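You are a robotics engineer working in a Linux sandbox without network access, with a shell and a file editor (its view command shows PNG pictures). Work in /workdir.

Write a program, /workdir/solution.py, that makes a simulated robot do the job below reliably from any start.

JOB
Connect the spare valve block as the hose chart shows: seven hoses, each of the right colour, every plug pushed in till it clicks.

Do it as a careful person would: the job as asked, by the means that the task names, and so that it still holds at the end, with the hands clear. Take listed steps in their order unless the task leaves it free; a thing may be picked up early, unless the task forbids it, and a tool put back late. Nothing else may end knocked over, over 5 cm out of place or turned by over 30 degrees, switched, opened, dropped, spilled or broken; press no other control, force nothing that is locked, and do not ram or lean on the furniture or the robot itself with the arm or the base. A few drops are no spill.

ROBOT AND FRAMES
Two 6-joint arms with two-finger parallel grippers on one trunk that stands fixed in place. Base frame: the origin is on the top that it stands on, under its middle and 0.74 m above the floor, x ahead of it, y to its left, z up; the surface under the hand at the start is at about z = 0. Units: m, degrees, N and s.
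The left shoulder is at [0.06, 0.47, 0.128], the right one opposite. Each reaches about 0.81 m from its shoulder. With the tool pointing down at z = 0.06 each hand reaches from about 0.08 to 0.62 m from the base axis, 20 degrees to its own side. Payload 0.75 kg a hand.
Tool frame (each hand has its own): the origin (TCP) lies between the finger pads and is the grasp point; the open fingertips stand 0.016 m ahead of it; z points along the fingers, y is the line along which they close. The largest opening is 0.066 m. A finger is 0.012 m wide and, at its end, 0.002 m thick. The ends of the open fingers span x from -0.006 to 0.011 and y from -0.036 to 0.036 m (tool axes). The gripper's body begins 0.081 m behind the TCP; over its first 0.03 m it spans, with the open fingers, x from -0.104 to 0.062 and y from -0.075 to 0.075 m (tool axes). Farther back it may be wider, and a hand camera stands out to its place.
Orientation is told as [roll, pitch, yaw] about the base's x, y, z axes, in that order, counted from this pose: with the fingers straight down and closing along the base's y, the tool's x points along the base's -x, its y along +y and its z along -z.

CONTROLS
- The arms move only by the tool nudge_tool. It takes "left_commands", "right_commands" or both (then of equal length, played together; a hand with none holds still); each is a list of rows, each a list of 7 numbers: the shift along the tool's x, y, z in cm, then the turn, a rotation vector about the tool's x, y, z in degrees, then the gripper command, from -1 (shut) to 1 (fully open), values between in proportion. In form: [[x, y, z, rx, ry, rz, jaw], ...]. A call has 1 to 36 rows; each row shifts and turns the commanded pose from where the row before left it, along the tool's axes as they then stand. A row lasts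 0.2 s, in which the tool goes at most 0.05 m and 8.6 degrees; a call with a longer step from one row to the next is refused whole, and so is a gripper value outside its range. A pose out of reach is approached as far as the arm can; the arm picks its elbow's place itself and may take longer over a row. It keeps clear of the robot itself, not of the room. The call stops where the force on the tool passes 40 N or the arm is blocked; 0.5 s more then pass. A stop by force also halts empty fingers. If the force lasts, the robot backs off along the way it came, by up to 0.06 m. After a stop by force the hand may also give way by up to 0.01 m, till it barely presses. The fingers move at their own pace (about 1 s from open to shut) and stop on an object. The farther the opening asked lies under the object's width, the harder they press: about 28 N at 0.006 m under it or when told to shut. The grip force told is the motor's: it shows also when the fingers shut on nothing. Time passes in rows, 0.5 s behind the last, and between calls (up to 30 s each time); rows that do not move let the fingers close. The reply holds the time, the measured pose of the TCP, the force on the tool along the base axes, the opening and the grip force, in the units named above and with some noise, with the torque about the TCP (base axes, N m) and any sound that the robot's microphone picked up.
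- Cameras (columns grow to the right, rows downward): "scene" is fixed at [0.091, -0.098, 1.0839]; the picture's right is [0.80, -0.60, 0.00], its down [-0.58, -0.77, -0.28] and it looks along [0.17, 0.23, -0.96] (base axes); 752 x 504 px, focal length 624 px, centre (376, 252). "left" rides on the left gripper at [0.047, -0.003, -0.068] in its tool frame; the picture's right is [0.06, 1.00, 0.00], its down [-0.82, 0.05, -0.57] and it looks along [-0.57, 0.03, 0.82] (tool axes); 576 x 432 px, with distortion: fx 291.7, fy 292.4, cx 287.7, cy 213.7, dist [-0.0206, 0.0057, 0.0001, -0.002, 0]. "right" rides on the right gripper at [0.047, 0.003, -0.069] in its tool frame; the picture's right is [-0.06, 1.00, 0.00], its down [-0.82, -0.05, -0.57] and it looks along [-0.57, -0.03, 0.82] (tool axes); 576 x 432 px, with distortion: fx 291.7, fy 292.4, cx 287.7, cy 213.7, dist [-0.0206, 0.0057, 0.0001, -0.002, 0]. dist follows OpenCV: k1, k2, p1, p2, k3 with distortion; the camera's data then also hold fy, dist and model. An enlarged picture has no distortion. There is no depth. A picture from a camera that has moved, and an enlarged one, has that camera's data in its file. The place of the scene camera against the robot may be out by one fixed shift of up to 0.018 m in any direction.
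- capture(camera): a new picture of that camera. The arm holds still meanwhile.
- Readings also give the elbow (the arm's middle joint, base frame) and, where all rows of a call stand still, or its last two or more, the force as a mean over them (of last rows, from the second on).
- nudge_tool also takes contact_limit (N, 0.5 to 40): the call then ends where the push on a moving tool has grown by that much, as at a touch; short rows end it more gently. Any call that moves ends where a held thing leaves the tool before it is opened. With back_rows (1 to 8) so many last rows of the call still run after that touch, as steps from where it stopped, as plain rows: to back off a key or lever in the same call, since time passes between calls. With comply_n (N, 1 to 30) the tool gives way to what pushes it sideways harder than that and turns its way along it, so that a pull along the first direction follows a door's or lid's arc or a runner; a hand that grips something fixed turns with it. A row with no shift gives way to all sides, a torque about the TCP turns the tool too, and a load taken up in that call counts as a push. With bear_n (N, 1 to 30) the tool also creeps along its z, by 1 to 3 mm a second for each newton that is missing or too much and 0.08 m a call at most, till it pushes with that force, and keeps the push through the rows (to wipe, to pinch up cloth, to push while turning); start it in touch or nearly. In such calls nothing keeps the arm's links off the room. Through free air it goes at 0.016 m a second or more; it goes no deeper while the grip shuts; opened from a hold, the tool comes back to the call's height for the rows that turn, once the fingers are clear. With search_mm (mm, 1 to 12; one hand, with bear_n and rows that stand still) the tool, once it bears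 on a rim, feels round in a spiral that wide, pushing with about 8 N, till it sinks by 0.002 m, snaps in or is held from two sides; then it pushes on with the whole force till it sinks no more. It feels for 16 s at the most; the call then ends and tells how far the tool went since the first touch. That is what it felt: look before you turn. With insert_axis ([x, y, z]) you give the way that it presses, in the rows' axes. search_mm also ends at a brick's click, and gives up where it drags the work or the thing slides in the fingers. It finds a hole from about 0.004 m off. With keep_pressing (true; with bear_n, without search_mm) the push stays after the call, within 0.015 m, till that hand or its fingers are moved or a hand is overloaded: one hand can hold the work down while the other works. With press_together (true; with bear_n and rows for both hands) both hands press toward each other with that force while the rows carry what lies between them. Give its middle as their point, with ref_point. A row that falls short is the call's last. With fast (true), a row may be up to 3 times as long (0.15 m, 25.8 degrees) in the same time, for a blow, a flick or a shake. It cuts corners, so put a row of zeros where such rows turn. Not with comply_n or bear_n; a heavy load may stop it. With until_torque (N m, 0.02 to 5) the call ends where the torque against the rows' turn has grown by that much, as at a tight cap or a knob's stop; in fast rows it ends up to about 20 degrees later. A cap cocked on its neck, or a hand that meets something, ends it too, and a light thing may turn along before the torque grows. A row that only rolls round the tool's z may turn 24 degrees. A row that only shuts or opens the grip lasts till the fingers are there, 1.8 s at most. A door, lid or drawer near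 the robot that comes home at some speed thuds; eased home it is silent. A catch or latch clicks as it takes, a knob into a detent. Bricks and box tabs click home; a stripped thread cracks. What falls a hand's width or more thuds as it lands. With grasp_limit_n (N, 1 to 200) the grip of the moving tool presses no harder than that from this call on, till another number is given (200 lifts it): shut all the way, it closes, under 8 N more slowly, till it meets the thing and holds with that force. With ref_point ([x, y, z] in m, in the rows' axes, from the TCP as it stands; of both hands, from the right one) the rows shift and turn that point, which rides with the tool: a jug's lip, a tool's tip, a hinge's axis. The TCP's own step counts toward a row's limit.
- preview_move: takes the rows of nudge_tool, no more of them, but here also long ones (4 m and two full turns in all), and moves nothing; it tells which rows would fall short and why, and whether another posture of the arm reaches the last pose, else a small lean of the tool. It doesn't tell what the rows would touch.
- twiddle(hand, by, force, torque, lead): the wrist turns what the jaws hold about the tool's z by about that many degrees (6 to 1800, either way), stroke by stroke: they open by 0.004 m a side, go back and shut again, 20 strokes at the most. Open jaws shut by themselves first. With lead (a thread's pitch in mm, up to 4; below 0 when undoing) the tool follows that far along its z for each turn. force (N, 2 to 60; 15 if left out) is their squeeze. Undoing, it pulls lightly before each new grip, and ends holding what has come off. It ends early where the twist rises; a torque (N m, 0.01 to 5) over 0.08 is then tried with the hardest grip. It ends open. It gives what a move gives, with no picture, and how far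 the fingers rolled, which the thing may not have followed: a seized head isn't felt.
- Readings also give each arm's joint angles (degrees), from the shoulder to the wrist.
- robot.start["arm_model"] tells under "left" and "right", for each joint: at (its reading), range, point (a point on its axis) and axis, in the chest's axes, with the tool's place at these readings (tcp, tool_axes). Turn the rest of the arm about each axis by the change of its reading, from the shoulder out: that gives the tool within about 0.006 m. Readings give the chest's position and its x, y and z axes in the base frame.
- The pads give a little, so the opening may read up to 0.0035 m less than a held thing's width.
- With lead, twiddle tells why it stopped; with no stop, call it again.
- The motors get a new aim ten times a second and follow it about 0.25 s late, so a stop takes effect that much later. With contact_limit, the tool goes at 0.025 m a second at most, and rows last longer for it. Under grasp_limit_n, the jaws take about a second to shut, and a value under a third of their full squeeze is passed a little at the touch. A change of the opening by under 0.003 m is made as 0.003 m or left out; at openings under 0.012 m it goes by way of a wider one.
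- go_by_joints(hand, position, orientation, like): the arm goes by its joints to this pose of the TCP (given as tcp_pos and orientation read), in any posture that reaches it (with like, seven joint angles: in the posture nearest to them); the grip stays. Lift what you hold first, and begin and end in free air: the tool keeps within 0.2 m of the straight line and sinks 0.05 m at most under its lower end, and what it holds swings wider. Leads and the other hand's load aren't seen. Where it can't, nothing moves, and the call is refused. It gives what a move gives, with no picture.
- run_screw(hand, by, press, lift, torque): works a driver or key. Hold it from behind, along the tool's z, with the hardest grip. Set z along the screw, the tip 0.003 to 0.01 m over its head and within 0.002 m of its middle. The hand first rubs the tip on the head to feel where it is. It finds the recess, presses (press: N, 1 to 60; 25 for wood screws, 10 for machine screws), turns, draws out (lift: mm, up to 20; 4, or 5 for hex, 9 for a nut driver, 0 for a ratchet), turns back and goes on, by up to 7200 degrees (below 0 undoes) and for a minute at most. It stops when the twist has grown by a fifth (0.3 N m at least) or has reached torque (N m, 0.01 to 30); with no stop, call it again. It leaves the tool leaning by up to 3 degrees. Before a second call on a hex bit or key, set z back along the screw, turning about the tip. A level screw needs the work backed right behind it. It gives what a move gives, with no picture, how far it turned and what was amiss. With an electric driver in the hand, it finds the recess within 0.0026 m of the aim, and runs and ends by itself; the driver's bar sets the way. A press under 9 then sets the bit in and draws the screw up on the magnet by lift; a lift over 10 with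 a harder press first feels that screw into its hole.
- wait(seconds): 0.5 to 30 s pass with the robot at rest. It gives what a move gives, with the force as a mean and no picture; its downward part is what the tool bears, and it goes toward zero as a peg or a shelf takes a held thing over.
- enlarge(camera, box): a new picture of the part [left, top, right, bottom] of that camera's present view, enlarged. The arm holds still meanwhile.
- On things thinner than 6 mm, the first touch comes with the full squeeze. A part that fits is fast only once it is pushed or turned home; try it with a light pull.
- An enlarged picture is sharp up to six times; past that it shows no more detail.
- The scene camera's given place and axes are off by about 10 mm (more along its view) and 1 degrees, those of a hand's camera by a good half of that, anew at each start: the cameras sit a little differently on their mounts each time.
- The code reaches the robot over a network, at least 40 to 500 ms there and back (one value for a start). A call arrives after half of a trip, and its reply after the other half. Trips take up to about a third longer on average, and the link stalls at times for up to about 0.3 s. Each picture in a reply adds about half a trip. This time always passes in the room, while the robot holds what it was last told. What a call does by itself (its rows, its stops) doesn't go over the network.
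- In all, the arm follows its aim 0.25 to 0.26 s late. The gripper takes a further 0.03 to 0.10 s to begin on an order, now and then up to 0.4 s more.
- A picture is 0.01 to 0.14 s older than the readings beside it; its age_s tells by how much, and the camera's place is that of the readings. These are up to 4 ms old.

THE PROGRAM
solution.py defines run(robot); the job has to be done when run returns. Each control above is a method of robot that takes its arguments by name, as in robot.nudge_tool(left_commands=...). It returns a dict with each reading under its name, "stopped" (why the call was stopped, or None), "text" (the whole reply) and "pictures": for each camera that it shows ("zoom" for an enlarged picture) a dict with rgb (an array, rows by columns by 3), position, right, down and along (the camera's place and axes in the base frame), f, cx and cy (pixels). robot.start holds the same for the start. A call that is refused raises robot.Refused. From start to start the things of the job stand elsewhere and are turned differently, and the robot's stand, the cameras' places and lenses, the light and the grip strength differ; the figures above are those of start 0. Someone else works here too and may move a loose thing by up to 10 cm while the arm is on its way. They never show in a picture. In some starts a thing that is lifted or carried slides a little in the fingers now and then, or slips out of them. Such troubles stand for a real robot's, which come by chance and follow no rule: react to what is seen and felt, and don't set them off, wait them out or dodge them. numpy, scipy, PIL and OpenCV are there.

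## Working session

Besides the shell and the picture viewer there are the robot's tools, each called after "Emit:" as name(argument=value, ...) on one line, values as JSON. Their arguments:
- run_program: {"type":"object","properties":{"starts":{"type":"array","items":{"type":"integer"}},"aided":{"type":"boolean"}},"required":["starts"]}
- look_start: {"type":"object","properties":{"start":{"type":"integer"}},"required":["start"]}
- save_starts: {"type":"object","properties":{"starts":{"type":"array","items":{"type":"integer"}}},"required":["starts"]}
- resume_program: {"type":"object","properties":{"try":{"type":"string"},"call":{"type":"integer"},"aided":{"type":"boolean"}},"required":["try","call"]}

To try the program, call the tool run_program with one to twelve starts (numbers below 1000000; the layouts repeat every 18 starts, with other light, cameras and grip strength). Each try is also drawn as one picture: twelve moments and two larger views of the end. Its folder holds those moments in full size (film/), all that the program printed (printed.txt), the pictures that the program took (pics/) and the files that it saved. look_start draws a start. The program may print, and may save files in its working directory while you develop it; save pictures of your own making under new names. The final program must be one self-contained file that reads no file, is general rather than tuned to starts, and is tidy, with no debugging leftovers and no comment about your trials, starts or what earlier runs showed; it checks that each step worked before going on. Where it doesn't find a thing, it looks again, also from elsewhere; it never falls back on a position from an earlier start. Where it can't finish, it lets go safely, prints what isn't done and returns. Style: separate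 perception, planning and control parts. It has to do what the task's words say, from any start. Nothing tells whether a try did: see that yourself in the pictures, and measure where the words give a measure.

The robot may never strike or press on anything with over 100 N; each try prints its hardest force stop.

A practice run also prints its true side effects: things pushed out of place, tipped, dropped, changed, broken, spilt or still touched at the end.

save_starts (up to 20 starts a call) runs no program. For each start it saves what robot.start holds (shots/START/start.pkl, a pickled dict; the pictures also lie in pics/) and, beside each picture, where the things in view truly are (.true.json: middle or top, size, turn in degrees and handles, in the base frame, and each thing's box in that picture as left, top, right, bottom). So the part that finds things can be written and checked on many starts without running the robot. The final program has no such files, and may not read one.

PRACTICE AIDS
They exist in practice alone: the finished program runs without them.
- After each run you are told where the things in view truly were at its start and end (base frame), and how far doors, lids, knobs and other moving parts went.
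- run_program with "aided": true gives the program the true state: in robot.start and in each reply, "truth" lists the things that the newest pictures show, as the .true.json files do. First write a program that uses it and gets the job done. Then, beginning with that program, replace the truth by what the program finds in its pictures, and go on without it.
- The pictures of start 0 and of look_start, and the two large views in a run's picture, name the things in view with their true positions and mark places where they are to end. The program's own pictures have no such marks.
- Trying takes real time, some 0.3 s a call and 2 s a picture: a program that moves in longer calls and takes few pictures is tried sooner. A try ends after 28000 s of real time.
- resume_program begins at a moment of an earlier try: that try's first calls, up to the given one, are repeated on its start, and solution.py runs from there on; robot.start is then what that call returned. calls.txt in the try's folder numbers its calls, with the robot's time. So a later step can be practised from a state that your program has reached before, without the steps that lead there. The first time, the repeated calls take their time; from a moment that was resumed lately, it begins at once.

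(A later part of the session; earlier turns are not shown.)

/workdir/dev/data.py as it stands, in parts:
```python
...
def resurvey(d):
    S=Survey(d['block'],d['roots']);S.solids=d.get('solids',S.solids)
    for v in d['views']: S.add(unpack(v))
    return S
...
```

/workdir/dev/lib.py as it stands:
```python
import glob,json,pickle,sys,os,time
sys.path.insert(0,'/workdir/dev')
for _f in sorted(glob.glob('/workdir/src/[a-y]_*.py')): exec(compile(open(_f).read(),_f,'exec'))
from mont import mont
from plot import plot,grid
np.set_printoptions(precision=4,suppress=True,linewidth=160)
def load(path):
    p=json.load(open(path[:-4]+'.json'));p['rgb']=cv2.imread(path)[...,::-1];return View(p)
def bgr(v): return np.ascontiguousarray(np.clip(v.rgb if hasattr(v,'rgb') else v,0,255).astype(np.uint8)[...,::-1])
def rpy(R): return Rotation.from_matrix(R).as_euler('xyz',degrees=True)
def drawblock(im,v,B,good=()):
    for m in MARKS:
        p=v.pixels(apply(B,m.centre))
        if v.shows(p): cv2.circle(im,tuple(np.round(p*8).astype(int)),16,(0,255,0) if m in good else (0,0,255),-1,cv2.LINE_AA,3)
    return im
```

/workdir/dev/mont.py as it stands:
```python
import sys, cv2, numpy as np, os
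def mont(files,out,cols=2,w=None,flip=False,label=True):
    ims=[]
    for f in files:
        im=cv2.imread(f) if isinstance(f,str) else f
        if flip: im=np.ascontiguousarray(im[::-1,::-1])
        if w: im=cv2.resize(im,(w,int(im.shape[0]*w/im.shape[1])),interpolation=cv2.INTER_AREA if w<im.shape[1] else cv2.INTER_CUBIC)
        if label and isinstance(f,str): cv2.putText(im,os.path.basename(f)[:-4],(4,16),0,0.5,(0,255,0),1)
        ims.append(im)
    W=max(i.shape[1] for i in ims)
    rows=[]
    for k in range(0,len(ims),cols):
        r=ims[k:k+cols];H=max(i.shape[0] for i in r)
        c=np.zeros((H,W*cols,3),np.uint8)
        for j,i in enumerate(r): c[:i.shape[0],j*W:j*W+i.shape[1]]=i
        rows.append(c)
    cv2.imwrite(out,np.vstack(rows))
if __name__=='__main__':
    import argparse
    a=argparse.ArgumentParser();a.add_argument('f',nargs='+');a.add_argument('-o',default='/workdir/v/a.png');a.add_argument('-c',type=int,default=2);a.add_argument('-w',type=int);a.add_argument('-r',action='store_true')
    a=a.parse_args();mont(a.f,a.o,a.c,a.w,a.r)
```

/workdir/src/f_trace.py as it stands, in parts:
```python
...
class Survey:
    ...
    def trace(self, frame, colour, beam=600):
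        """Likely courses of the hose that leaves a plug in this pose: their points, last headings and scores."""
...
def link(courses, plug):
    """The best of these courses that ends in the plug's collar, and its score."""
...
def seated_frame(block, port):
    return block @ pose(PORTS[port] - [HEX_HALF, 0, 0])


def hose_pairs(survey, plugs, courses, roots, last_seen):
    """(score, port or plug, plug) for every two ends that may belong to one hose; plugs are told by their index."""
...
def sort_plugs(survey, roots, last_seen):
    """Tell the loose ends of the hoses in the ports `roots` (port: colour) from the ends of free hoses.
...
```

```bash
cd /workdir; cat dev/surv.py; cat dev/spy.py; cat dev/dropper.py; ls -la runs/047_start53 | head -40; cat runs/047_start53/printed.txt | head -60
```

```text
from lib import *
run=sys.argv[1];D=pickle.load(open(f'/workdir/runs/{run}/data.pkl','rb'))
if len(sys.argv)==2: print([(i,len(d['views'])) for i,d in enumerate(D) if d['tag']=='survey']);sys.exit()
ims=[]
for a in sys.argv[2:]:
    i,ks=a.split(':')
    for k in map(int,ks.split(',')):
        im=bgr(D[int(i)]['views'][k]['rgb']);cv2.putText(im,f'#{i}.{k}',(4,18),0,0.6,(0,255,0),2);ims.append(im)
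mont(ims,'/workdir/v/a.png',int(os.environ.get('C',3)),int(os.environ.get('W',576)))
from exp import *
import lib,traceback,functools
G_=lib.__dict__
OUT=[];DETAIL=[]
CHART={'1':('C','blue'),'2':('A','blue'),'3':('D','blue'),'4':('B','blue'),'5':('G','black'),'6':('E','black'),'7':('F','red')}
def dp(*a): DETAIL.append(' '.join(map(str,a)))
def pack(v):
    d=dict(v.__dict__);d['rgb']=v.rgb.astype(np.uint8);d.pop('materials',0);return d
_last=[None,None]
def packed(v):
    if _last[0] is not v: _last[:]=[v,pack(v)]
    return _last[1]
def mm(x): return (np.asarray(x)*1000).round(1)
def wrapf(name,after,owner=None):
    f=getattr(owner,name) if owner else G_[name]
    f=getattr(f,'_orig',f)
    def g(*a,**k):
        r=f(*a,**k);after(r,*a,**k);return r
    g._orig=f
    if owner: setattr(owner,name,g)
    else: G_[name]=g
ROBOT=[None]
def ncall(): r=ROBOT[0];return len(r.log)-1+r.__dict__.get('base',0)
def _fit(r,v,g,sp,sunk=0):
    e=inverse(g)@r[0];dp('   #%d'%len(OUT),'call',ncall(),'fit q %.2f'%r[1],mm(e[:3,3]),rpy(e[:3,:3]).round(1));OUT.append(dict(tag='fit',sunk=sunk,v=packed(v),guess=g,P=r[0],q=r[1],spread=sp))
def _ring(r,v,m):
    dp('   ring',None if r is None else mm((inverse(m)@r)[:3,3]))
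def _press(r,h,mouth,point,n,adv):
    dp('   press',n,mm(apply(inverse(mouth)@h.tool,point)),(h.force@mouth[:3,:3]).round(0),round(h.gap*1000,1),h.reply.get('heard',''),'STOP' if r else '')
def _creep(r,h,t):
    d=difference(h.tool,t[-1]);dp('   creep err',mm(d[:3]),np.degrees(d[3:]).round(1),'F',h.force)
def _exam(r,h,*a):
    e=inverse(r[0])@r[1];dp('   tip',mm(apply(e,[STEM_TIP,0,0])),'collar',mm(apply(e,[COLLAR_END,0,0])),'clicked',h.clicked)
def _send(r,h,*a,**k):
    if r: dp('   stop:',r[:110])
def _look(r,job,h,*a): dp('  chose',*((r.colour,mm(r.centre),round(r.yaw),'score %.2f'%r.score) if isinstance(r,Plug) else ('DRAG',mm(r.centre),mm(r.shift))))
def _loose(r,v,f): dp('  loose',mm(r[:3,3]),rpy(r[:3,:3]).round(),'flat' if r is f else 'RAISED')
def _chart(r,v): dp('  chart',r==CHART);OUT.append(dict(tag='chart',v=pack(v)))
def _cal(r,c,v): dp('  calib',c.arm.side,len(c.sightings),None if c.block is None else mm(c.block[:3,3]),np.degrees(c.arm.offsets).round(1))
def _sight(r,h,*a): dp('  crowding %.2f'%r[1])
wrapf('add',_cal,Calibration);wrapf('sight',_sight,Hand)
wrapf('fit_loose_plug',_loose);wrapf('read_chart',_chart)
def _sort(r,S,roots,ls):
    dp('  tails',{k:(*(p.centre[:2]*1000).round().astype(int).tolist(),round(p.yaw)) for k,p in r[0].items()},'missing',[k for k in roots if k not in r[0]],'free',len(r[1]))
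    OUT.append(dict(tag='survey',views=[pack(v) for v in S.views],block=S.block,solids=S.solids,roots=dict(roots),last=dict(ls)))
def _conn(r,job,lower,port):
    dp('==',port,'home' if port in job.home else 'FAILED','call',ncall(),'t',job.active.reply['time_s']);checkpoint(ROBOT[0],None,job)
wrapf('fit_plug',_fit);wrapf('fit_ring',_ring);wrapf('press',_press,Arm);wrapf('creep',_creep,Arm);wrapf('examine',_exam,Hand);wrapf('send',_send,Arm)
wrapf('look_for',_look,Job);wrapf('sort_plugs',_sort);wrapf('connect',_conn,Job)
def _print(*a): print(*a);dp('!!',*a)
G_['print']=_print
def spied(main):
    def run(robot):
        robot=ROBOT[0]=Log(robot);t=time.time()
        try: main(robot)
        except Exception: traceback.print_exc(file=sys.stdout)
        finally:
            robot.save();pickle.dump(OUT,open('data.pkl','wb'));open('detail.txt','w').write('\n'.join(DETAIL)+'\n')
    return run
class _P(pickle.Pickler):
    def persistent_id(s,o): return 'robot' if isinstance(o,Log) else None
def checkpoint(robot,tag,*objs):
    n=ncall()
    with open(f'ck_{n}.pkl','wb') as f: _P(f).dump(objs)
    if tag: print('CK',n,tag)
def resume(robot,run,n):
    class U(pickle.Unpickler):
        def persistent_load(s,p): return robot
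    robot.base=n
    return U(open(f'/workdir/runs/{run}/ck_{n}.pkl','rb')).load()
import sys;sys.path.insert(0,'/workdir/dev')
from spy import *
RNG=[None];PLAN={};TRIED=set()
_connect=Job.connect;_carry=Hand.carry
def connect(job,lower,port):
    if RNG[0] is None: RNG[0]=np.random.default_rng(int(abs(job.robot.start['left_tcp_pos'][0]*1e4+job.robot.start['right_tcp_pos'][1]*1e6))+SEED)
    PLAN.clear()
    if port not in TRIED:
        TRIED.add(port)
        if RNG[0].random()<(P_LOWER if port==lower else P_UPPER): PLAN.update(n=int(RNG[0].random()<0.3),at=RNG[0].random(),port=port)
    return _connect(job,lower,port)
def carry(h,*tools,still=0,shift=0.03):
    if PLAN:
        if PLAN['n']==0:
            path=h.solve(tools,shift,7.5);k=max(1,int(round(len(path)*(0.15+0.85*PLAN['at']))))
            h.follow(path[:k]);h.grip(0.03);h.grip(0.0)
            G_['print']('   (test drop)',PLAN['port'],mm(h.tool[:3,3]).round(),'gap',h.gap);PLAN.clear()
            raise Setback('dropped')
        PLAN['n']-=1
    return _carry(h,*tools,still=still,shift=shift)
Job.connect=connect;Hand.carry=carry
SEED,P_LOWER,P_UPPER=0,0.3,0.6
run=spied(G_['run'])
total 554396
drwxr-xr-x   4 agent agent      4096 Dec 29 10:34 .
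drwxr-xr-x 154 agent agent      4096 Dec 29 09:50 ..
-rw-r--r--   1 agent agent     30379 Jan  1  1970 calls.txt
-rw-r--r--   1 agent agent   6480437 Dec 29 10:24 ck_1005.pkl
-rw-r--r--   1 agent agent   6480442 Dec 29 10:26 ck_1064.pkl
-rw-r--r--   1 agent agent   6480439 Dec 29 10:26 ck_1077.pkl
-rw-r--r--   1 agent agent   6480441 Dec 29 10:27 ck_1090.pkl
-rw-r--r--   1 agent agent   6480443 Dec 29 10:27 ck_1103.pkl
-rw-r--r--   1 agent agent   6479718 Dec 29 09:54 ck_111.pkl
-rw-r--r--   1 agent agent   6480445 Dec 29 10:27 ck_1116.pkl
-rw-r--r--   1 agent agent   6480439 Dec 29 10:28 ck_1129.pkl
-rw-r--r--   1 agent agent   6480444 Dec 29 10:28 ck_1142.pkl
-rw-r--r--   1 agent agent   6480441 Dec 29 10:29 ck_1155.pkl
-rw-r--r--   1 agent agent   6480442 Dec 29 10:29 ck_1168.pkl
-rw-r--r--   1 agent agent   6480441 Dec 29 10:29 ck_1181.pkl
-rw-r--r--   1 agent agent   6480441 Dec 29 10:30 ck_1194.pkl
-rw-r--r--   1 agent agent   6480444 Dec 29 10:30 ck_1207.pkl
-rw-r--r--   1 agent agent   6480443 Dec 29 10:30 ck_1220.pkl
-rw-r--r--   1 agent agent   6480441 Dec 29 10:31 ck_1233.pkl
-rw-r--r--   1 agent agent   6480439 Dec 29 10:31 ck_1246.pkl
-rw-r--r--   1 agent agent   6480443 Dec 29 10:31 ck_1259.pkl
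-rw-r--r--   1 agent agent   6480441 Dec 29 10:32 ck_1272.pkl
-rw-r--r--   1 agent agent   6480439 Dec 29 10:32 ck_1285.pkl
-rw-r--r--   1 agent agent   6480441 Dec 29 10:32 ck_1298.pkl
-rw-r--r--   1 agent agent   6480443 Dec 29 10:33 ck_1311.pkl
-rw-r--r--   1 agent agent   6480445 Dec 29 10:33 ck_1324.pkl
-rw-r--r--   1 agent agent   6481060 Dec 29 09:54 ck_134.pkl
-rw-r--r--   1 agent agent   6481068 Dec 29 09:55 ck_156.pkl
-rw-r--r--   1 agent agent   6479780 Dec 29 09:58 ck_245.pkl
-rw-r--r--   1 agent agent   6479849 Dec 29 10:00 ck_302.pkl
-rw-r--r--   1 agent agent   6481193 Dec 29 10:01 ck_327.pkl
-rw-r--r--   1 agent agent   6479913 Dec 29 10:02 ck_383.pkl
-rw-r--r--   1 agent agent   6480061 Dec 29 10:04 ck_458.pkl
-rw-r--r--   1 agent agent   6479633 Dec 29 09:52 ck_49.pkl
-rw-r--r--   1 agent agent   6480124 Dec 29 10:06 ck_517.pkl
-rw-r--r--   1 agent agent   6480188 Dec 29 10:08 ck_576.pkl
-rw-r--r--   1 agent agent   6480733 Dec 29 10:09 ck_600.pkl
-rw-r--r--   1 agent agent   6480734 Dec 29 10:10 ck_653.pkl
-rw-r--r--   1 agent agent   6480736 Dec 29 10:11 ck_676.pkl
   (test drop) 4 [320.   3.  97.] gap 0.0
port 4: dropped
   (test drop) 3 [239. 271. 268.] gap 0.0
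port 3: dropped
port 3: stopped in row 10 (left hand): the force on the tool passed its limit at 40 N (the readings are from after the stop); the commanded pose is now the measured one
   (test drop) 1 [314. 240. 272.] gap 0.0
port 1: dropped
   (test drop) E [327. -50. 138.] gap 0.0128
port E: dropped
   (test drop) F [ 203. -162.   99.] gap 0.0
port F: dropped
   (test drop) G [ 333. -122.  139.] gap 0.0
port G: dropped
   (test drop) D [260.  28. 137.] gap 0.0132
port D: dropped
   (test drop) C [358.  29. 133.] gap 0.0
port C: dropped
   (test drop) B [325. 124. 142.] gap 0.0
port B: dropped
port A: no plug was found that the hand can take
port A: no plug was found that the hand can take
port A: no plug was found that the hand can take
port A: no plug was found that the hand can take
port A: no plug was found that the hand can take
port A: no plug was found that the hand can take
port A: no plug was found that the hand can take
port A: no plug was found that the hand can take
port A: no plug was found that the hand can take
port A: no plug was found that the hand can take
port A: no plug was found that the hand can take
port A: no plug was found that the hand can take
port A: no plug was found that the hand can take
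port A: no plug was found that the hand can take
port A: no plug was found that the hand can take
port A: no plug was found that the hand can take
port A: no plug was found that the hand can take
port A: no plug was found that the hand can take
port A: no plug was found that the hand can take
port A: no plug was found that the hand can take
Not done: no plug is home in port A.
```

```bash
cd /workdir; cat src/n_arm.py; cat src/d_plugs.py
```

```text
class Setback(Exception):
    """A step has not worked; the hand has to recover and look again."""


class OutOfReach(Setback):
    """A pose that the arm cannot take."""


class Arm:
    """Moves one arm in true coordinates: it allows for joint offsets and for friction in the joints."""

    def __init__(self, robot, side):
        self.robot, self.side = robot, side
        self.sign = 1.0 if side == "left" else -1.0
        self.chain = Chain(robot.start, side)
        self.offsets = np.zeros(6)
        self.mount_error = np.zeros(6)
        self.jaw, self.clicked = 1.0, False
        self.joints = self.chain.rest
        self._read(robot.start)
        self.aim = self.chain.forward(self.joints)
        self.moving = np.zeros(6)
        self.lens = View(robot.start["pictures"][side])
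        camera = self.lens.reported
        self.given_mount = pose([0.047, -0.003 * self.sign, -0.0686], self.aim[:3, :3].T @ camera[:3, :3])
        self.camera_bias = camera[:3, 3] - (self.aim @ self.given_mount)[:3, 3]

    def _read(self, reply):
        def own(name):
            return np.array(reply[f"{self.side}_{name}"], float)
        coarse = np.radians(own("joint angles"))[MOVING_JOINTS]
        read = pose(own("tcp_pos"), euler(*own("orientation")) @ TOOL_DOWN)
        weights = np.array([1e4] * 3 + [1e3] * 3)
        rows = np.vstack([self.chain.jacobian(coarse) * weights[:, None], np.eye(6) * 1e3])
        misfit = np.r_[difference(read, self.chain.forward(coarse)) * weights, np.zeros(6)]
        self.joints = coarse + np.linalg.lstsq(rows, misfit, rcond=None)[0]
        self.force, self.gap = own("force"), float(own("finger_gap"))
        self.clicked |= any(word in str(reply.get("heard", "")) for word in ("snap", "click"))
        self.reply = reply

    @property
    def tool(self):
        return self.chain.forward(self.joints + self.offsets)

    @property
    def mount(self):
        return self.given_mount @ small_pose(self.mount_error)

    @property
    def lost_hold(self):
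        return "left the tool" in (self.reply["stopped"] or "")

    @property
    def command(self):
        joints = self.chain.inverse(self.aim, self.joints)
        return self.joints if joints is None else joints

    def _call(self, control, **arguments):
        try:
            return getattr(self.robot, control)(**arguments)
        except self.robot.Refused as refusal:
            raise Setback(f"the robot refused {control}: {refusal}") from refusal

    def look(self, box=None):
        """A new picture from the hand's camera, with the joint angles and the camera pose that go with it."""
        if box is None:
            view = View(self._call("capture", camera=self.side)["pictures"][self.side])
        else:
            view = View(self._call("enlarge", camera=self.side, box=[int(b) for b in box])["pictures"]["zoom"])
        read = pose(-self.camera_bias) @ view.reported @ inverse(self.given_mount)
        joints = self.chain.inverse(read, self.joints)
        view.joints = self.joints = self.joints if joints is None else joints
        view.camera = self.tool @ self.mount
        for side in (-1, 1):
            view.hide(apply(inverse(self.mount), finger_corners(self.gap, side)))
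        return view

    def zoom(self, point, radius):
        """An enlarged picture of what lies within this radius of a point."""
        seen = apply(inverse(self.tool @ self.mount), point)
        half = max(self.lens.size[1] / 12, radius / seen[2] * self.lens.focal[0]) * self.lens.size / self.lens.size[1]
        half = np.minimum(half, self.lens.size / 2)
        middle = np.clip(self.lens.pixels(seen), half, self.lens.size - half)
        return self.look(np.r_[middle - half, middle + half])

    def unwound(self, frame):
        """A frame's heading, counted within the wrist's turn; at the gap in that turn, from the wrist's side of it."""
        side = self.sign * (np.degrees(self.offsets[WRIST]) + 20.0 * (self.joints[WRIST] / np.pi) ** 3)
        middle = heading(frame[:3, 3] - self.chain.points[0]) + side
        return middle + wrap(heading(frame[:3, 1]) - 90 - middle)

    def sweep(self, start, end, shift, degrees):
        """Poses along a straight line that turn about the vertical the way the wrist allows."""
        first, last = self.unwound(start), self.unwound(end)
        tilts = [euler(0, 0, -yaw) @ frame[:3, :3] for yaw, frame in ((first, start), (last, end))]
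        tilt, way = turn_vector(tilts[1] @ tilts[0].T), end[:3, 3] - start[:3, 3]
        angle = np.hypot(last - first, np.degrees(np.linalg.norm(tilt)))
        count = np.ceil(max(np.linalg.norm(way) / shift, angle / degrees, 1))
        return [pose(start[:3, 3] + way * t, euler(0, 0, first + (last - first) * t) @ turn(tilt * t) @ tilts[0])
                for t in np.arange(1, count + 1) / count]

    def solve(self, waypoints, shift=0.03, degrees=6.0):
        """Joint readings along straight lines through the waypoints, the wrist turning as far as it can."""
        joints, least = self.joints + self.offsets, min(2.0, self.chain.margin(self.joints) - 0.3)
        here, path, stop = self.tool, [], self.chain.limits[WRIST] + np.radians([3.0, -3.0])
        for waypoint in waypoints:
            for here in self.sweep(here, waypoint, shift, degrees):
                joints = self.chain.inverse(here, joints)
                if joints is not None:
                    path.append(joints - self.offsets)
                    path[-1][WRIST] = np.clip(path[-1][WRIST], *stop)
                if (joints is None or self.chain.margin(path[-1]) < least
                        or abs(joints - path[-1])[WRIST] > WRIST_SHORTFALL):
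                    raise OutOfReach(f"the {self.side} arm cannot reach {here[:3, 3].round(3)}")
        return path

    def lag(self, joints, moving):
        """How far each joint's command has to lead it so that it moves in the given sense."""
        reach = np.linalg.norm((self.chain.forward(joints)[:3, 3] - self.chain.points[0])[:2])
        forward = np.array([0.12, 0.75, 0.35, 0.35, 0.3, 0.15])
        backward = np.array([0.12, max(0.3, 3.7 * reach - 0.55), 0.4, 0.05, 0.35, 0.15])
        return np.radians(np.where(moving > 0, forward, backward) * moving)

    def send(self, aims, still=0):
        """Run through commanded poses, in as few calls as they fit. Returns why it stopped, or None."""
        poses = [self.aim]
        for target in list(aims) + [aims[-1] if aims else self.aim] * still:
            poses += between(poses[-1], target, ROW_SHIFT, ROW_TURN)
        for first in range(0, len(poses) - 1, CALL_ROWS):
            part = poses[first:first + CALL_ROWS + 1]
            rows = [[*(step[:3, 3] * 100).tolist(), *np.degrees(turn_vector(step[:3, :3])).tolist(), self.jaw]
                    for step in (inverse(before) @ after for before, after in zip(part, part[1:]))]
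            self._read(self._call("nudge_tool", **{f"{self.side}_commands": rows}))
            self.aim = part[-1]
            if self.reply["stopped"]:
                self.aim, self.moving = self.chain.forward(self.joints), np.zeros(6)
                return self.reply["stopped"]
        return None

    def follow(self, path, still=0):
        """Run along a path of joint readings, leading each joint by its friction."""
        aims, last = [], self.joints
        for joints in path:
            self.moving = np.where(np.abs(joints - last) > np.radians(0.1), np.sign(joints - last), self.moving)
            aims.append(self.chain.forward(joints + self.lag(joints, self.moving)))
            last = joints
        return self.send(aims, still)

    def go(self, *waypoints, still=0, shift=0.04, degrees=7.5):
        """Move along straight lines through the waypoints, then hold still for so many rows."""
        stopped = self.follow(self.solve(waypoints, shift, degrees), still)
        if stopped:
            raise Setback(stopped)

    def creep(self, targets):
        """Pass through nearby poses one call at a time, making up for what the joints fell short; as `send`."""
        for target in targets:
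            step = self.solve([target])[-1] - self.joints
            lead = self.command - self.joints
            sense = np.where(np.abs(step) > np.radians(0.03), np.sign(step), 0.0)
            needed = 0.8 * self.lag(self.joints, sense)
            lead = np.where(sense * (needed - lead) > 0, needed, lead)
            lead = np.clip(lead, 1.6 * self.lag(self.joints, -np.ones(6)), 1.6 * self.lag(self.joints, np.ones(6)))
            self.moving = np.where(sense != 0, sense, self.moving)
            stopped = self.send([self.chain.forward(self.joints + step + lead)], still=1)
            if stopped:
                return stopped
        return None

    def press(self, line, point, newtons, advance):
        """Push along a frame's x by so much more, drawing a point of the tool toward that line."""
        tool = self.tool
        jacobian = self.chain.jacobian(self.joints + self.offsets)
        jacobian[:3] += np.cross(jacobian[3:].T, tool[:3, :3] @ point).T
        error = -apply(inverse(line) @ tool, point)
        force = line[:3, :3] @ np.r_[newtons, np.clip(error[1:] * 1000, -2, 2)]
        ahead = np.linalg.solve(jacobian, np.r_[line[:3, 0] * advance, 0, 0, 0])
        step = jacobian[:3].T @ force / JOINT_STIFFNESS + ahead
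        return self.send([self.chain.forward(self.command + step)], still=1)

    def relax(self):
        """Command the pose that the arm is in. If it then moves off, an overload had reset its command unannounced."""
        before, here = self.joints, self.chain.forward(self.joints)
        self.send([here], still=1)
        self.moving = np.zeros(6)
        if np.linalg.norm(difference(self.chain.forward(self.joints), here)[:3]) > 0.008:
            self.moving = np.sign(self.joints - before) * (np.abs(self.joints - before) > np.radians(0.2))
            self.aim = self.chain.forward(self.joints + self.lag(self.joints, self.moving))

    def grip(self, gap):
        self.jaw = jaw_for(gap)
        self.send([], still=1)


class Calibration:
    """Fits an arm's joint offsets, its camera's mount and the block's place to its views of the block."""

    SPREAD = np.r_[1e-4, np.radians([0.7, 1.0, 2.5, 2.5, 2.5]),  # joint offsets
                   [0.007] * 3, np.radians([0.7] * 3),           # the mount's shift and turn
                   0.1, 0.1, 0.001, 0.3]                         # the block's shift and heading

    def __init__(self, arm):
        self.arm, self.sightings = arm, []
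        self.values, self.first, self.block = np.zeros(16), None, None

    def _block(self, values):
        return pose(self.first + values[12:15], turn(UP * values[15]))

    def _misfit(self, scaled):
        values, arm = scaled * self.SPREAD, self.arm
        mount, block = arm.given_mount @ small_pose(values[6:12]), self._block(values)
        weights = np.array([1 / 0.0006] * 3 + [1 / np.radians(0.25)] * 3)
        errors = [difference(arm.chain.forward(joints + values[:6]) @ mount @ seen, block) * weights
                  for joints, seen in self.sightings]
        return np.concatenate([e / (1 + e @ e / 60) ** 0.25 for e in errors] + [scaled])

    def add(self, view):
        """Take this view into the fit, if it shows enough of the block."""
        guess = inverse(view.camera) @ self.block if self.sightings else None
        found = find_block(view, guess) or (self.sightings and track_block(view, guess))
        if not found or len(found[1]) < (10 if self.sightings else 13):
            return
        if not self.sightings:
            self.first = np.r_[(view.camera @ found[0])[:2, 3], LOWER_ROW_HEIGHT]
        self.sightings.append((view.joints, found[0]))
        self.values = least_squares(self._misfit, self.values / self.SPREAD, max_nfev=15).x * self.SPREAD
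        self.arm.offsets, self.arm.mount_error = self.values[:6], self.values[6:12]
        self.block = self._block(self.values)
# ----------------------------------------------------------------------------
# Perception: plugs and hoses on the table
# A plug's frame: origin in the middle of its hexagon, x toward the tip of its stem.
# ----------------------------------------------------------------------------

COLOURS = ("blue", "black", "red")
HOSE_LENGTH = 0.246
PLUG_HEIGHT = 0.007
CELL = 0.001


def disc(radius):
    return cv2.getStructuringElement(cv2.MORPH_ELLIPSE, (2 * radius + 1, 2 * radius + 1))


def wood_colour(view):
    """The table's log colour in this picture: the median of what looks like wood."""
    rgb = view.rgb[::4, ::4][view.hidden[::4, ::4] == 0]
    woody = (blueness(rgb) < -0.12) & (blueness(rgb) > -0.9) & (abs(redness(rgb) - 0.17) < 0.2) & (lightness(rgb) > 4.0)
    return np.median(log_colour(rgb[woody] if woody.sum() > 200 else rgb), axis=0)


def materials(view):
    """How much each pixel looks like blue, black and red hose and like bare metal, from 0 to 1."""
    logs = cv2.GaussianBlur(log_colour(view.rgb), (0, 0), 0.6) - wood_colour(view)
    cool, warm, light = logs[..., 2] - logs[..., 0], logs[..., 0] - logs[..., 1], logs.mean(-1)
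    blue, red = ramp(cool, 0.55, 0.85), ramp(warm, 0.35, 0.65)
    plain = (1 - blue) * (1 - red)
    black = ramp(light, -0.75, -1.1) * plain
    metal = np.minimum(1, ramp(cool, 0.06, 0.22) + 0.3 * ramp(light, -0.35, -0.65)) * plain * ramp(light, -1.5, -1.1)
    return np.dstack([blue, black, red, metal]).astype(np.float32)


class TableMap:
    """A picture's materials laid out on the table, one cell to the millimetre; rows run along x."""

    def __init__(self, view, centre, reach):
        self.corner = np.asarray(centre[:2]) - round(reach / CELL) * CELL
        grid = plane_grid(np.r_[centre[:2], PLUG_HEIGHT], np.eye(3)[1], np.eye(3)[0], reach, reach, CELL)
        self.layers, seen = view.sample(apply(inverse(view.camera), grid), view.materials)
        rays = view.camera[:3, 3] - grid
        self.seen = seen & (rays[..., 2] > 0.42 * np.linalg.norm(rays, axis=-1))
        self.layers[..., 1] = np.minimum(1.0, 1.3 * cv2.morphologyEx(self.layers[..., 1], cv2.MORPH_CLOSE, disc(3)))
        self.layers[..., 3] = cv2.morphologyEx(self.layers[..., 3], cv2.MORPH_OPEN, disc(2))
        self.layers *= self.seen[..., None]

    def blurred(self, sigma):
        return cv2.GaussianBlur(self.layers, (0, 0), sigma / CELL)

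    def at(self, image, points):
        cells = np.clip(np.rint((points - self.corner) / CELL).astype(int), 0, len(image) - 1)
        return image[cells[..., 0], cells[..., 1]]


class Plug:
    """A plug seen on the table, with the colour of its hose and how surely it was seen (0 to 1)."""

    def __init__(self, frame, colour, score):
        self.frame, self.colour, self.score = frame, colour, score

    @property
    def centre(self):
        return self.frame[:3, 3]

    @property
    def yaw(self):
        return heading(self.frame[:3, 0])


def detect_plugs(view, centre, reach):
    """Plugs that lie within reach of a place: a metal body with a hose running from one of its ends."""
    table = TableMap(view, centre, reach)
    fine, soft = table.blurred(0.0012), table.blurred(0.0025)
    hose_near = cv2.dilate(soft[..., :3].max(-1), np.ones((41, 41), np.uint8))
    spots = np.argwhere(((soft[..., 3] > 0.5) & (hose_near > 0.5) & (table.blurred(0.012)[..., 3] < 0.6))[::2, ::2])
    spots = spots * 2 * CELL + table.corner
    yaws = np.arange(0, 360, 7.5)
    axes = np.array([euler(0, 0, yaw)[:2, :2] for yaw in yaws])

    def probe(image, *offsets):
        """The image's values at these offsets (mm, in a plug's frame), by offset, spot and heading."""
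        turned = (np.array(offsets) * 0.001 @ axes.transpose(0, 2, 1)).swapaxes(0, 1)
        return table.at(image, spots[None, :, None] + turned[:, None])
    body = probe(soft[..., 3], (-7, 0), (0, 0), (7, 0), (0, 3), (0, -3)).mean(0)
    stem = probe(fine[..., 3], (14, 0), (18, 0)).mean(0)
    hose = probe(fine[..., :3], (-15, 0), (-20, 0), (-25, 0), (-30, 0), (-36, 0)).mean(0)
    beside_body = [probe(soft[..., 3], (-5, 14 * s), (6, 13 * s), (20, 10 * s)).mean(0) for s in (1, -1)]
    beside_hose = [probe(fine[..., :3], (-24, 9 * s), (-32, 9 * s)).mean(0) for s in (1, -1)]
    ahead = probe(cv2.dilate(fine[..., :3], disc(5)), (2, 0), (8, 0), (14, 0)).mean(0)
    seen = probe(table.seen, (12, 0), (0, 8), (0, -8), (-25, 7), (-25, -7)).all(0)

    def clear(sides):
        return 1 - 0.55 * np.minimum(*sides) - 0.45 * np.maximum(*sides)
    metal = (0.8 * body + 0.2 * stem) * clear(beside_body) * seen
    scores = np.sqrt(np.maximum(0, metal[..., None] * hose * clear(beside_hose) * (1 - 0.7 * ahead)))
    plugs = []
    while scores.size and scores.max() > 0.55:
        spot, yaw, colour = np.unravel_index(np.argmax(scores), scores.shape)
        frame = pose(np.r_[spots[spot], PLUG_HEIGHT], euler(0, 0, yaws[yaw]))
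        plugs.append(Plug(frame, COLOURS[colour], float(scores.max())))
        scores[np.linalg.norm((spots - spots[spot]) @ axes[yaw] / [0.022, 0.011], axis=1) < 1] = 0
    return plugs
```

```bash
cd /workdir; grep -nE "^==|tails|chose|!!" runs/047_start53/detail.txt | sed -n 1,200p | cut -c1-200 | awk 'NR>30 && NR<85'; python dev/surv.py 047_start53 | cut -c1-1200
```

```text
236:  tails {'2': (120, 111, 165), '3': (118, 75, 158), '4': (358, 135, 53)} missing [] free 4
237:  chose blue [147.1 261.5   7. ] 172 score 0.93
279:== 1 home call 383 t 539.8
280:  tails {'1': (127, 151, 158), '2': (123, 111, 158), '3': (121, 73, 165), '4': (363, 129, 45)} missing [] free 4
281:  chose black [ 207.2 -209.3    7. ] 180 score 0.90
338:== 5 home call 458 t 636.1
339:  tails {'1': (127, 152, 158), '2': (125, 110, 158), '3': (123, 72, 165), '4': (363, 128, 45), '5': (120, -66, 180)} missing [] free 2
340:  chose black [ 347.7 -225.8    7. ] 172 score 0.90
385:== 6 home call 517 t 715.6
386:  tails {'1': (128, 151, 158), '2': (124, 111, 158), '3': (122, 73, 165), '4': (362, 127, 45), '5': (118, -67, 180), '6': (120, -109, -173)} missing [] free 1
387:  chose red [ 251.6 -248.7    7. ] 165 score 0.90
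432:== 7 home call 576 t 793.8
433:  tails {'1': (127, 152, 158), '2': (125, 110, 158), '3': (123, 72, 165), '4': (363, 128, 45), '5': (121, -67, 180), '6': (117, -110, -173), '7': (121, -153, -173)} missing [] free 0
434:  chose black [ 116.9 -110.5    7. ] -173 score 0.86
444:!!    (test drop) E [327. -50. 138.] gap 0.0128
445:!! port E: dropped
446:== E FAILED call 600 t 838.4
447:  tails {'1': (126, 151, 158), '2': (126, 109, 158), '3': (122, 71, 165), '4': (364, 127, 45), '5': (120, -67, 180), '6': (119, -114, 180), '7': (123, -162, -165)} missing [] free 0
448:  chose black [ 119.4 -113.6    7. ] 180 score 0.89
488:== E home call 653 t 906.6
489:  tails {'1': (128, 152, 158), '2': (126, 110, 158), '3': (122, 72, 165), '4': (366, 132, 45), '5': (120, -66, 180), '7': (124, -178, -158)} missing [] free 1
490:  chose red [ 123.9 -178.1    7. ] -158 score 0.84
500:!!    (test drop) F [ 203. -162.   99.] gap 0.0
501:!! port F: dropped
502:== F FAILED call 676 t 940.7
503:  tails {'1': (128, 151, 158), '2': (124, 111, 158), '3': (122, 73, 165), '4': (366, 133, 45), '5': (120, -67, 180), '7': (116, -137, 180)} missing [] free 1
504:  chose red [ 115.8 -137.1    7. ] 180 score 0.87
546:== F home call 732 t 1011.5
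547:  tails {'1': (130, 150, 158), '2': (124, 110, 158), '3': (122, 72, 165), '4': (364, 130, 45), '5': (118, -68, 180)} missing [] free 1
548:  chose black [117.9 -67.6   7. ] 180 score 0.87
558:!!    (test drop) G [ 333. -122.  139.] gap 0.0
559:!! port G: dropped
560:== G FAILED call 755 t 1048.7
561:  tails {'1': (126, 152, 158), '2': (124, 110, 158), '3': (122, 72, 165), '4': (362, 130, 53), '5': (123, -45, 150)} missing [] free 1
562:  chose black [122.5 -45.1   7. ] 150 score 0.76
617:== G home call 823 t 1130.3
618:  tails {'1': (125, 154, 158), '2': (123, 110, 165), '3': (119, 74, 158), '4': (357, 134, 53)} missing [] free 0
619:  chose blue [119.4  74.2   7. ] 158 score 0.90
629:!!    (test drop) D [260.  28. 137.] gap 0.0132
630:!! port D: dropped
631:== D FAILED call 848 t 1172.3
632:  tails {'1': (123, 155, 158), '2': (120, 111, 165), '3': (124, 77, 180), '4': (343, 131, 53)} missing [] free 0
633:  chose blue [123.8  76.8   7. ] 180 score 0.86
676:== D home call 904 t 1244.3
677:  tails {'1': (125, 154, 158), '2': (121, 110, 165), '4': (343, 146, 60)} missing [] free 0
678:  chose blue [124.8 153.9   7. ] 158 score 0.93
688:!!    (test drop) C [358.  29. 133.] gap 0.0
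689:!! port C: dropped
690:== C FAILED call 928 t 1284.2
691:  tails {'1': (124, 108, 165), '2': (368, -97, -30), '4': (342, 143, 60)} missing [] free 0
692:  chose blue [123.8 107.9   7. ] 165 score 0.89
733:== C home call 982 t 1366.2
734:  tails {'4': (326, 139, 82)} missing ['2'] free 0
735:  chose blue [326.5 138.9   7. ] 82 score 0.89
[(1, 2), (8, 2), (19, 2), (26, 2), (33, 2), (46, 2), (47, 3), (58, 2), (59, 3), (66, 2), (77, 2), (89, 2), (100, 2), (111, 2), (118, 2), (129, 2), (136, 2), (147, 2), (154, 2), (167, 2), (174, 2), (185, 2), (192, 2), (203, 2), (210, 2), (221, 2), (222, 5), (223, 2), (224, 5), (225, 2), (226, 5), (227, 2), (228, 5), (229, 2), (230, 5), (231, 2), (232, 5), (233, 2), (234, 5), (235, 2), (236, 5), (237, 2), (238, 5), (239, 2), (240, 5), (241, 2), (242, 5), (243, 2), (244, 5), (245, 2), (246, 5), (247, 2), (248, 5), (249, 2), (250, 5), (251, 2), (252, 5), (253, 2), (254, 5), (255, 2), (256, 5), (257, 2), (258, 5), (259, 2), (260, 5)]
```

```bash
cd /workdir; cat dev/lib.py | head -60; python dev/surv.py 047_start53 192:0,1 203:0,1
```

```text
import glob,json,pickle,sys,os,time
sys.path.insert(0,'/workdir/dev')
for _f in sorted(glob.glob('/workdir/src/[a-y]_*.py')): exec(compile(open(_f).read(),_f,'exec'))
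from mont import mont
from plot import plot,grid
np.set_printoptions(precision=4,suppress=True,linewidth=160)
def load(path):
    p=json.load(open(path[:-4]+'.json'));p['rgb']=cv2.imread(path)[...,::-1];return View(p)
def bgr(v): return np.ascontiguousarray(np.clip(v.rgb if hasattr(v,'rgb') else v,0,255).astype(np.uint8)[...,::-1])
def rpy(R): return Rotation.from_matrix(R).as_euler('xyz',degrees=True)
def drawblock(im,v,B,good=()):
    for m in MARKS:
        p=v.pixels(apply(B,m.centre))
        if v.shows(p): cv2.circle(im,tuple(np.round(p*8).astype(int)),16,(0,255,0) if m in good else (0,0,255),-1,cv2.LINE_AA,3)
    return im
```

View /workdir/v/a.png

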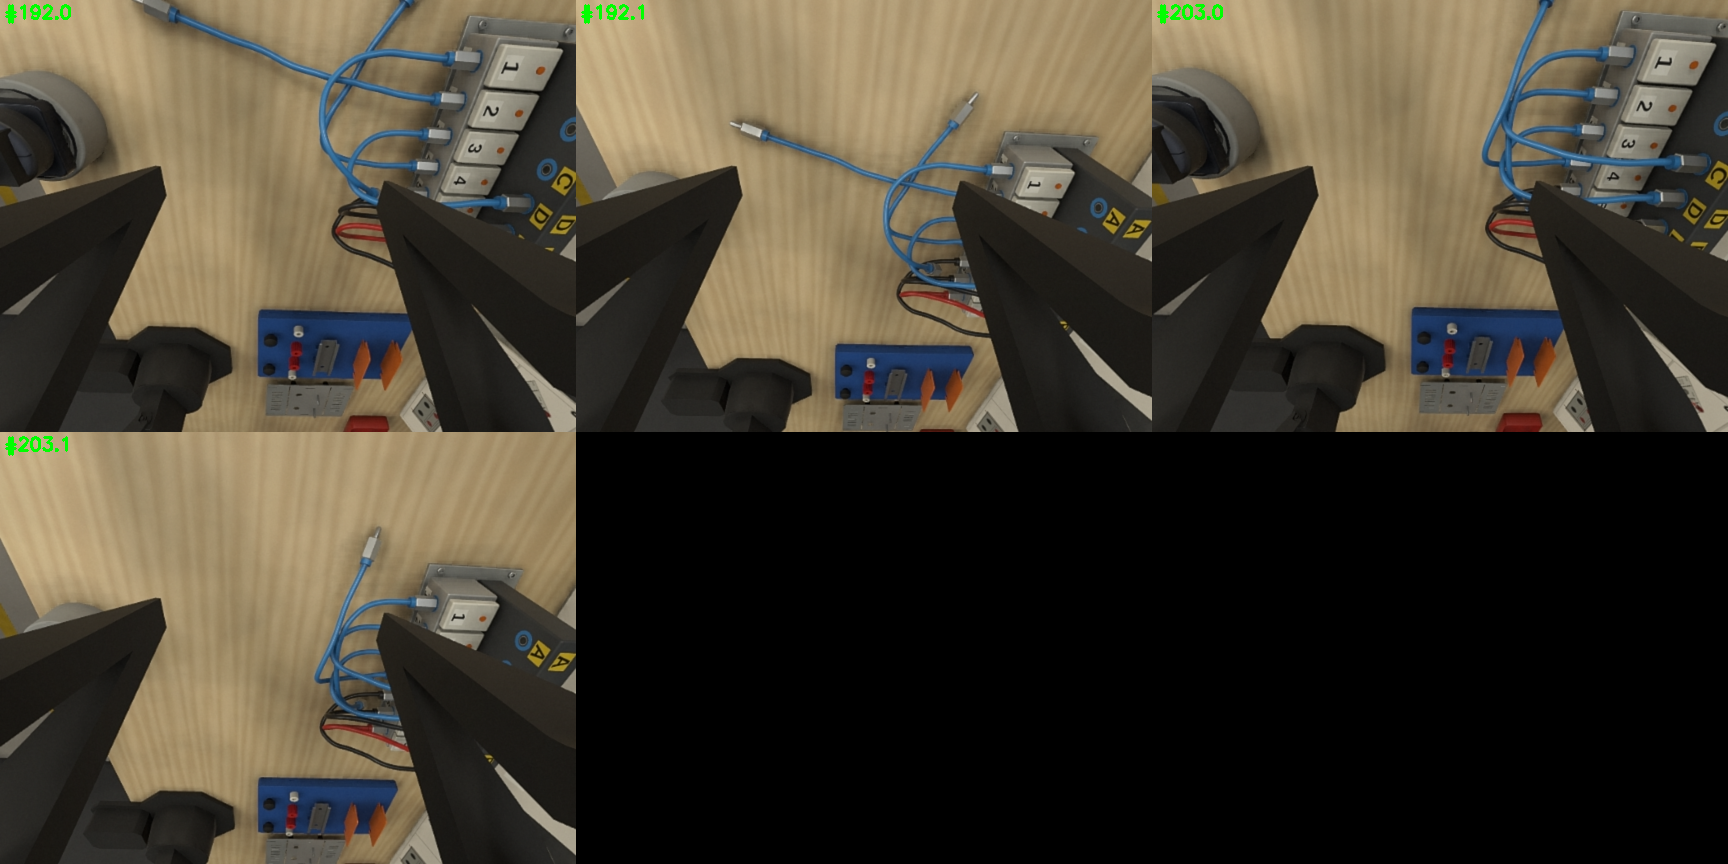

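```bash
cd /workdir; ls dev; nproc; free -g; du -sh runs; df -h /workdir | tail -1; ls runs/*/data.pkl | wc -l
```

```text
__pycache__
an1.py
an2.py
an3.py
base0.py
base1.py
cal1.py
cal2.py
calrep.py
campos.py
clicks.py
data.py
depths.py
driver.py
dropper.py
ed.py
exp.py
fitpics.py
h2.py
h3.py
h4.py
h5.py
h6.py
heldcases.py
jc.py
jfit.py
jl.py
jplot.py
kin.py
leads.py
lib.py
margins.py
miss.py
miss2.py
miss3.py
mont.py
plot.py
reach.py
ref.pkl
regress.py
slides.py
spy.py
stats.py
stops.py
surv.py
t1.py
t10.py
t11.py
t12.py
t13.py
t14.py
t15.py
t16.py
t17.py
t18.py
t19.py
t2.py
t20.py
t21.py
t22.py
t23.py
t24.py
t25.py
t3.py
t4.py
t5.py
t6.py
t7.py
t8.py
t9.py
2
               total        used        free      shared  buff/cache   available
Mem:               3           0           2           0           1           3
Swap:              0           0           0
25G	runs
/dev/vda        252G   28G   54G  34% /
114
```

```bash
cd /workdir; cat dev/regress.py; ls -la runs/04[67]*/data.pkl | awk '{print $5/1e6,$9}'
```

```text
from data import *
old={};exec('\n'.join(open(f).read() for f in sorted(glob.glob('/workdir/src_032/[a-y]_*.py'))),old)
D=pickle.load(open('/workdir/runs/038_start33/data.pkl','rb'))
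n=0
for d in D:
    if d['tag']=='fit' and n<4:
        v=unpack(d['v']);a=fit_plug(v,d['guess'],d['spread'],d['sunk']);b=old['fit_plug'](v,d['guess'],d['spread'],d['sunk']);print(abs(a[0]-b[0]).max(),a[1]-b[1]);n+=1
    if d['tag']=='chart': print(read_chart(unpack(d['v'])))
d=[d for d in D if d['tag']=='survey'][0];S=resurvey(d);v=S.views[0]
print([round(p.score,3) for p in detect_plugs(v,v.camera[:3,3],0.3)],[round(p.score,3) for p in old['detect_plugs'](v,v.camera[:3,3],0.3)])
t,f=sort_plugs(S,d['roots'],{});print([round(hose_cost(S,p,c,1),2) for p,c in f],[round(old['hose_cost'](p,c,S.crowding(p.frame),1),2) for p,c in f])
print(Drag(S,f[0][1],3,1).shift,old['Drag'](S,f[0][1],3,1).shift)
A=pose([0,0,0]);B=level([0.1,0.02,0],40);print(len(between(A,B,.048,8.4)),len(old['between'](A,B,.048,8.4)),len(between(A,A,.048,8.4)))
144.269 runs/046_start52/data.pkl
146.273 runs/046_start54/data.pkl
140.724 runs/046_start55/data.pkl
153.756 runs/046_start56/data.pkl
147.737 runs/046_start57/data.pkl
137.25 runs/046_start58/data.pkl
144.238 runs/046_start59/data.pkl
157.457 runs/046_start60/data.pkl
131.756 runs/046_start61/data.pkl
322.873 runs/046_start62/data.pkl
146.285 runs/046_start63/data.pkl
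127.743 runs/046_start64/data.pkl
284.744 runs/047_start53/data.pkl
167.208 runs/047_start54/data.pkl
156.724 runs/047_start55/data.pkl
254.248 runs/047_start56/data.pkl
250.243 runs/047_start57/data.pkl
154.236 runs/047_start58/data.pkl
265.247 runs/047_start59/data.pkl
449.486 runs/047_start60/data.pkl
280.867 runs/047_start61/data.pkl
270.741 runs/047_start63/data.pkl
140.731 runs/047_start64/data.pkl
```

```bash
cd /workdir/dev; cat data.py; cat > pairs.py <<'EOF'
from data import *
out=[]
for run in sys.argv[2:]:
    D=pickle.load(open(f'/workdir/runs/{run}/data.pkl','rb'))
    prev=None;same=0
    for n,d in enumerate(D):
        if d['tag']!='survey' or not d['roots']: continue
        key=(tuple(d['roots']),len(d['solids']))
        same=same+1 if key==prev else 0;prev=key
        if same>4: continue
        S=resurvey(d)
        plugs=[p for p in S.plugs if p.score>0.6]
        courses=[S.trace(p.frame,p.colour) for p in plugs]
        fp={port:S.trace(seated_frame(S.block,port),c) for port,c in d['roots'].items()}
        L={(port,i):link(fp[port],p)[1] for port,c in d['roots'].items() for i,p in enumerate(plugs) if p.colour==c}
        tails,free=sort_plugs(S,d['roots'],d['last'])
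        out.append(dict(run=run,n=n,nv=len(S.views),block=S.block,roots=d['roots'],last=d['last'],plugs=[(p.frame,p.colour,p.score) for p in plugs],L=L,
             pairs=hose_pairs(S,plugs,courses,d['roots'],d['last']),tails={k:plugs.index(p) for k,p in tails.items()}))
    del D
    print(run,len(out),flush=True)
pickle.dump(out,open(sys.argv[1],'wb'))
EOF
(timeout 570 python pairs.py /tmp/pa.pkl 047_start53 047_start54 047_start55 047_start56 047_start57 047_start58 > /tmp/pa.log 2>&1 &) ; timeout 570 python pairs.py /tmp/pb.pkl 047_start59 047_start60 047_start61 047_start63 047_start64; cat /tmp/pa.log
```

```text
from exp import *
def unpack(d):
    v=View.__new__(View);v.__dict__.update(d);v.rgb=v.rgb.astype(np.float32);return v
def survey(s):
    d=pickle.load(open(glob.glob(f'/workdir/runs/02[01]_start{s}/data.pkl')[0],'rb'))
    for a in d.values():
        a['views']=[unpack(v) for v in a['views']];arm=a['arm'];a['mount']=mount=arm['given_mount']@small_pose(arm['mount_error'])
        for v in a['views']:
            v.hidden=np.zeros(v.rgb.shape[:2],np.uint8)
            for sg in (-1,1): v.hide(apply(inverse(mount),finger_corners(0.066,sg)))
    return d
def true_plugs(s):
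    out={}
    for f in glob.glob(f'/workdir/shots/{s}/pics/*.true.json'):
        col=None
        for t in json.load(open(f))['things']:
            if 'air hose' in t['name']: col=t['name'].split()[0]
            if t['name']=='hose plug': out[tuple(t['centre'])]=(t['yaw']+90,t['tilt'],col)
    return out
def ortho(v,x0,x1,y0,y1,step=0.001,z=0.007):
    g=plane_grid(np.array([(x0+x1)/2,(y0+y1)/2,z]),np.array([0,-1.,0]),np.array([-1.,0,0]),(y1-y0)/2,(x1-x0)/2,step)
    im,ok=v.sample(apply(inverse(v.camera),g));return im*ok[...,None]
def tile(ims,c,out='/workdir/v/a.png'):
    h=max(i.shape[0] for i in ims);w=max(i.shape[1] for i in ims);r=(len(ims)+c-1)//c
    M=np.zeros((r*h,c*w,3),np.uint8)
    for k,i in enumerate(ims): M[k//c*h:k//c*h+i.shape[0],k%c*w:k%c*w+i.shape[1]]=i
    cv2.imwrite(out,M)
def drawplug(im,v,P,col=(0,255,0),k=1):
    pts,tan=plug_edges(inverse(P)[:3,3])
    for p,t in zip(pts,tan):
        q=((v.pixels(apply(P,[p-t*.3,p+t*.3]))+.5)*k-.5)*8
        cv2.line(im,tuple(q[0].astype(int)),tuple(q[1].astype(int)),col,1,cv2.LINE_AA,3)
    return im
def closeups(s,run='022'):
    D=pickle.load(open(f'/workdir/runs/{run}_start{s}/data.pkl','rb'))
    for d in D: d['v']=unpack(d['v'])
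    return D
def crop(v,P,w=400,h=500,gamma=.7,R=0.032):
    k=h/(2*R/P[2,3]*v.focal[0]);im=cv2.resize(bgr(np.clip((v.rgb/255)**gamma*255,0,255)),None,fx=k,fy=k,interpolation=cv2.INTER_CUBIC);drawplug(im,v,P,k=k)
    c=(v.pixels(P[:3,3])*k).astype(int);im=cv2.copyMakeBorder(im,h,h,w,w,0);return im[c[1]+h//2:c[1]+h+h//2,c[0]+w//2:c[0]+w+w//2]
def offline(run,n):
    class U(pickle.Unpickler):
        def persistent_load(s,p): return None
    return U(open(f'/workdir/runs/{run}/ck_{n}.pkl','rb')).load()[0]
def surveys(run):
    out=[]
    for d in pickle.load(open(f'/workdir/runs/{run}/data.pkl','rb')):
        if d['tag']=='survey': out.append(d)
    return out
def resurvey(d):
    S=Survey(d['block'],d['roots']);S.solids=d.get('solids',S.solids)
    for v in d['views']: S.add(unpack(v))
    return S
def draw_survey(S,tails,free,k=.7,box=(0.0,0.65,-0.55,0.55)):
    x0,x1,y0,y1=box;im=None
    for v in S.views:
        o=ortho(v,*box);g=plane_grid(np.array([(x0+x1)/2,(y0+y1)/2,0]),np.array([0,-1.,0]),np.array([-1.,0,0]),(y1-y0)/2,(x1-x0)/2,0.001)
        dist=np.where(o.sum(-1)>0,np.linalg.norm(g-v.camera[:3,3],axis=-1),9)
        if im is None: im,best=o,dist
        else: m=dist<best;im[m]=o[m];best=np.minimum(best,dist)
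    im=bgr(im);px=lambda P:(int((y1-P[1])*1000),int((x1-P[0])*1000))
    for p in S.plugs:
        if p.score>0.6: cv2.arrowedLine(im,px(p.centre),px(apply(p.frame,[0.03,0,0])),(0,0,255),1)
    for p,c in free:
        cv2.polylines(im,[np.array([px(q) for q in c])],False,(0,255,0),1);cv2.putText(im,'%.2f'%p.score,px(p.centre+[0,-0.01,0]),0,0.55,(255,0,255),2)
    for n,p in tails.items(): cv2.putText(im,n,px(p.centre+[-0.04,0.005,0]),0,0.8,(0,255,255),2)
    return cv2.resize(im,None,fx=k,fy=k,interpolation=cv2.INTER_AREA)
047_start59 28
047_start60 60
047_start61 86
047_start63 116
047_start64 135
047_start53 28
047_start54 54
047_start55 77
047_start56 103
047_start57 128
```

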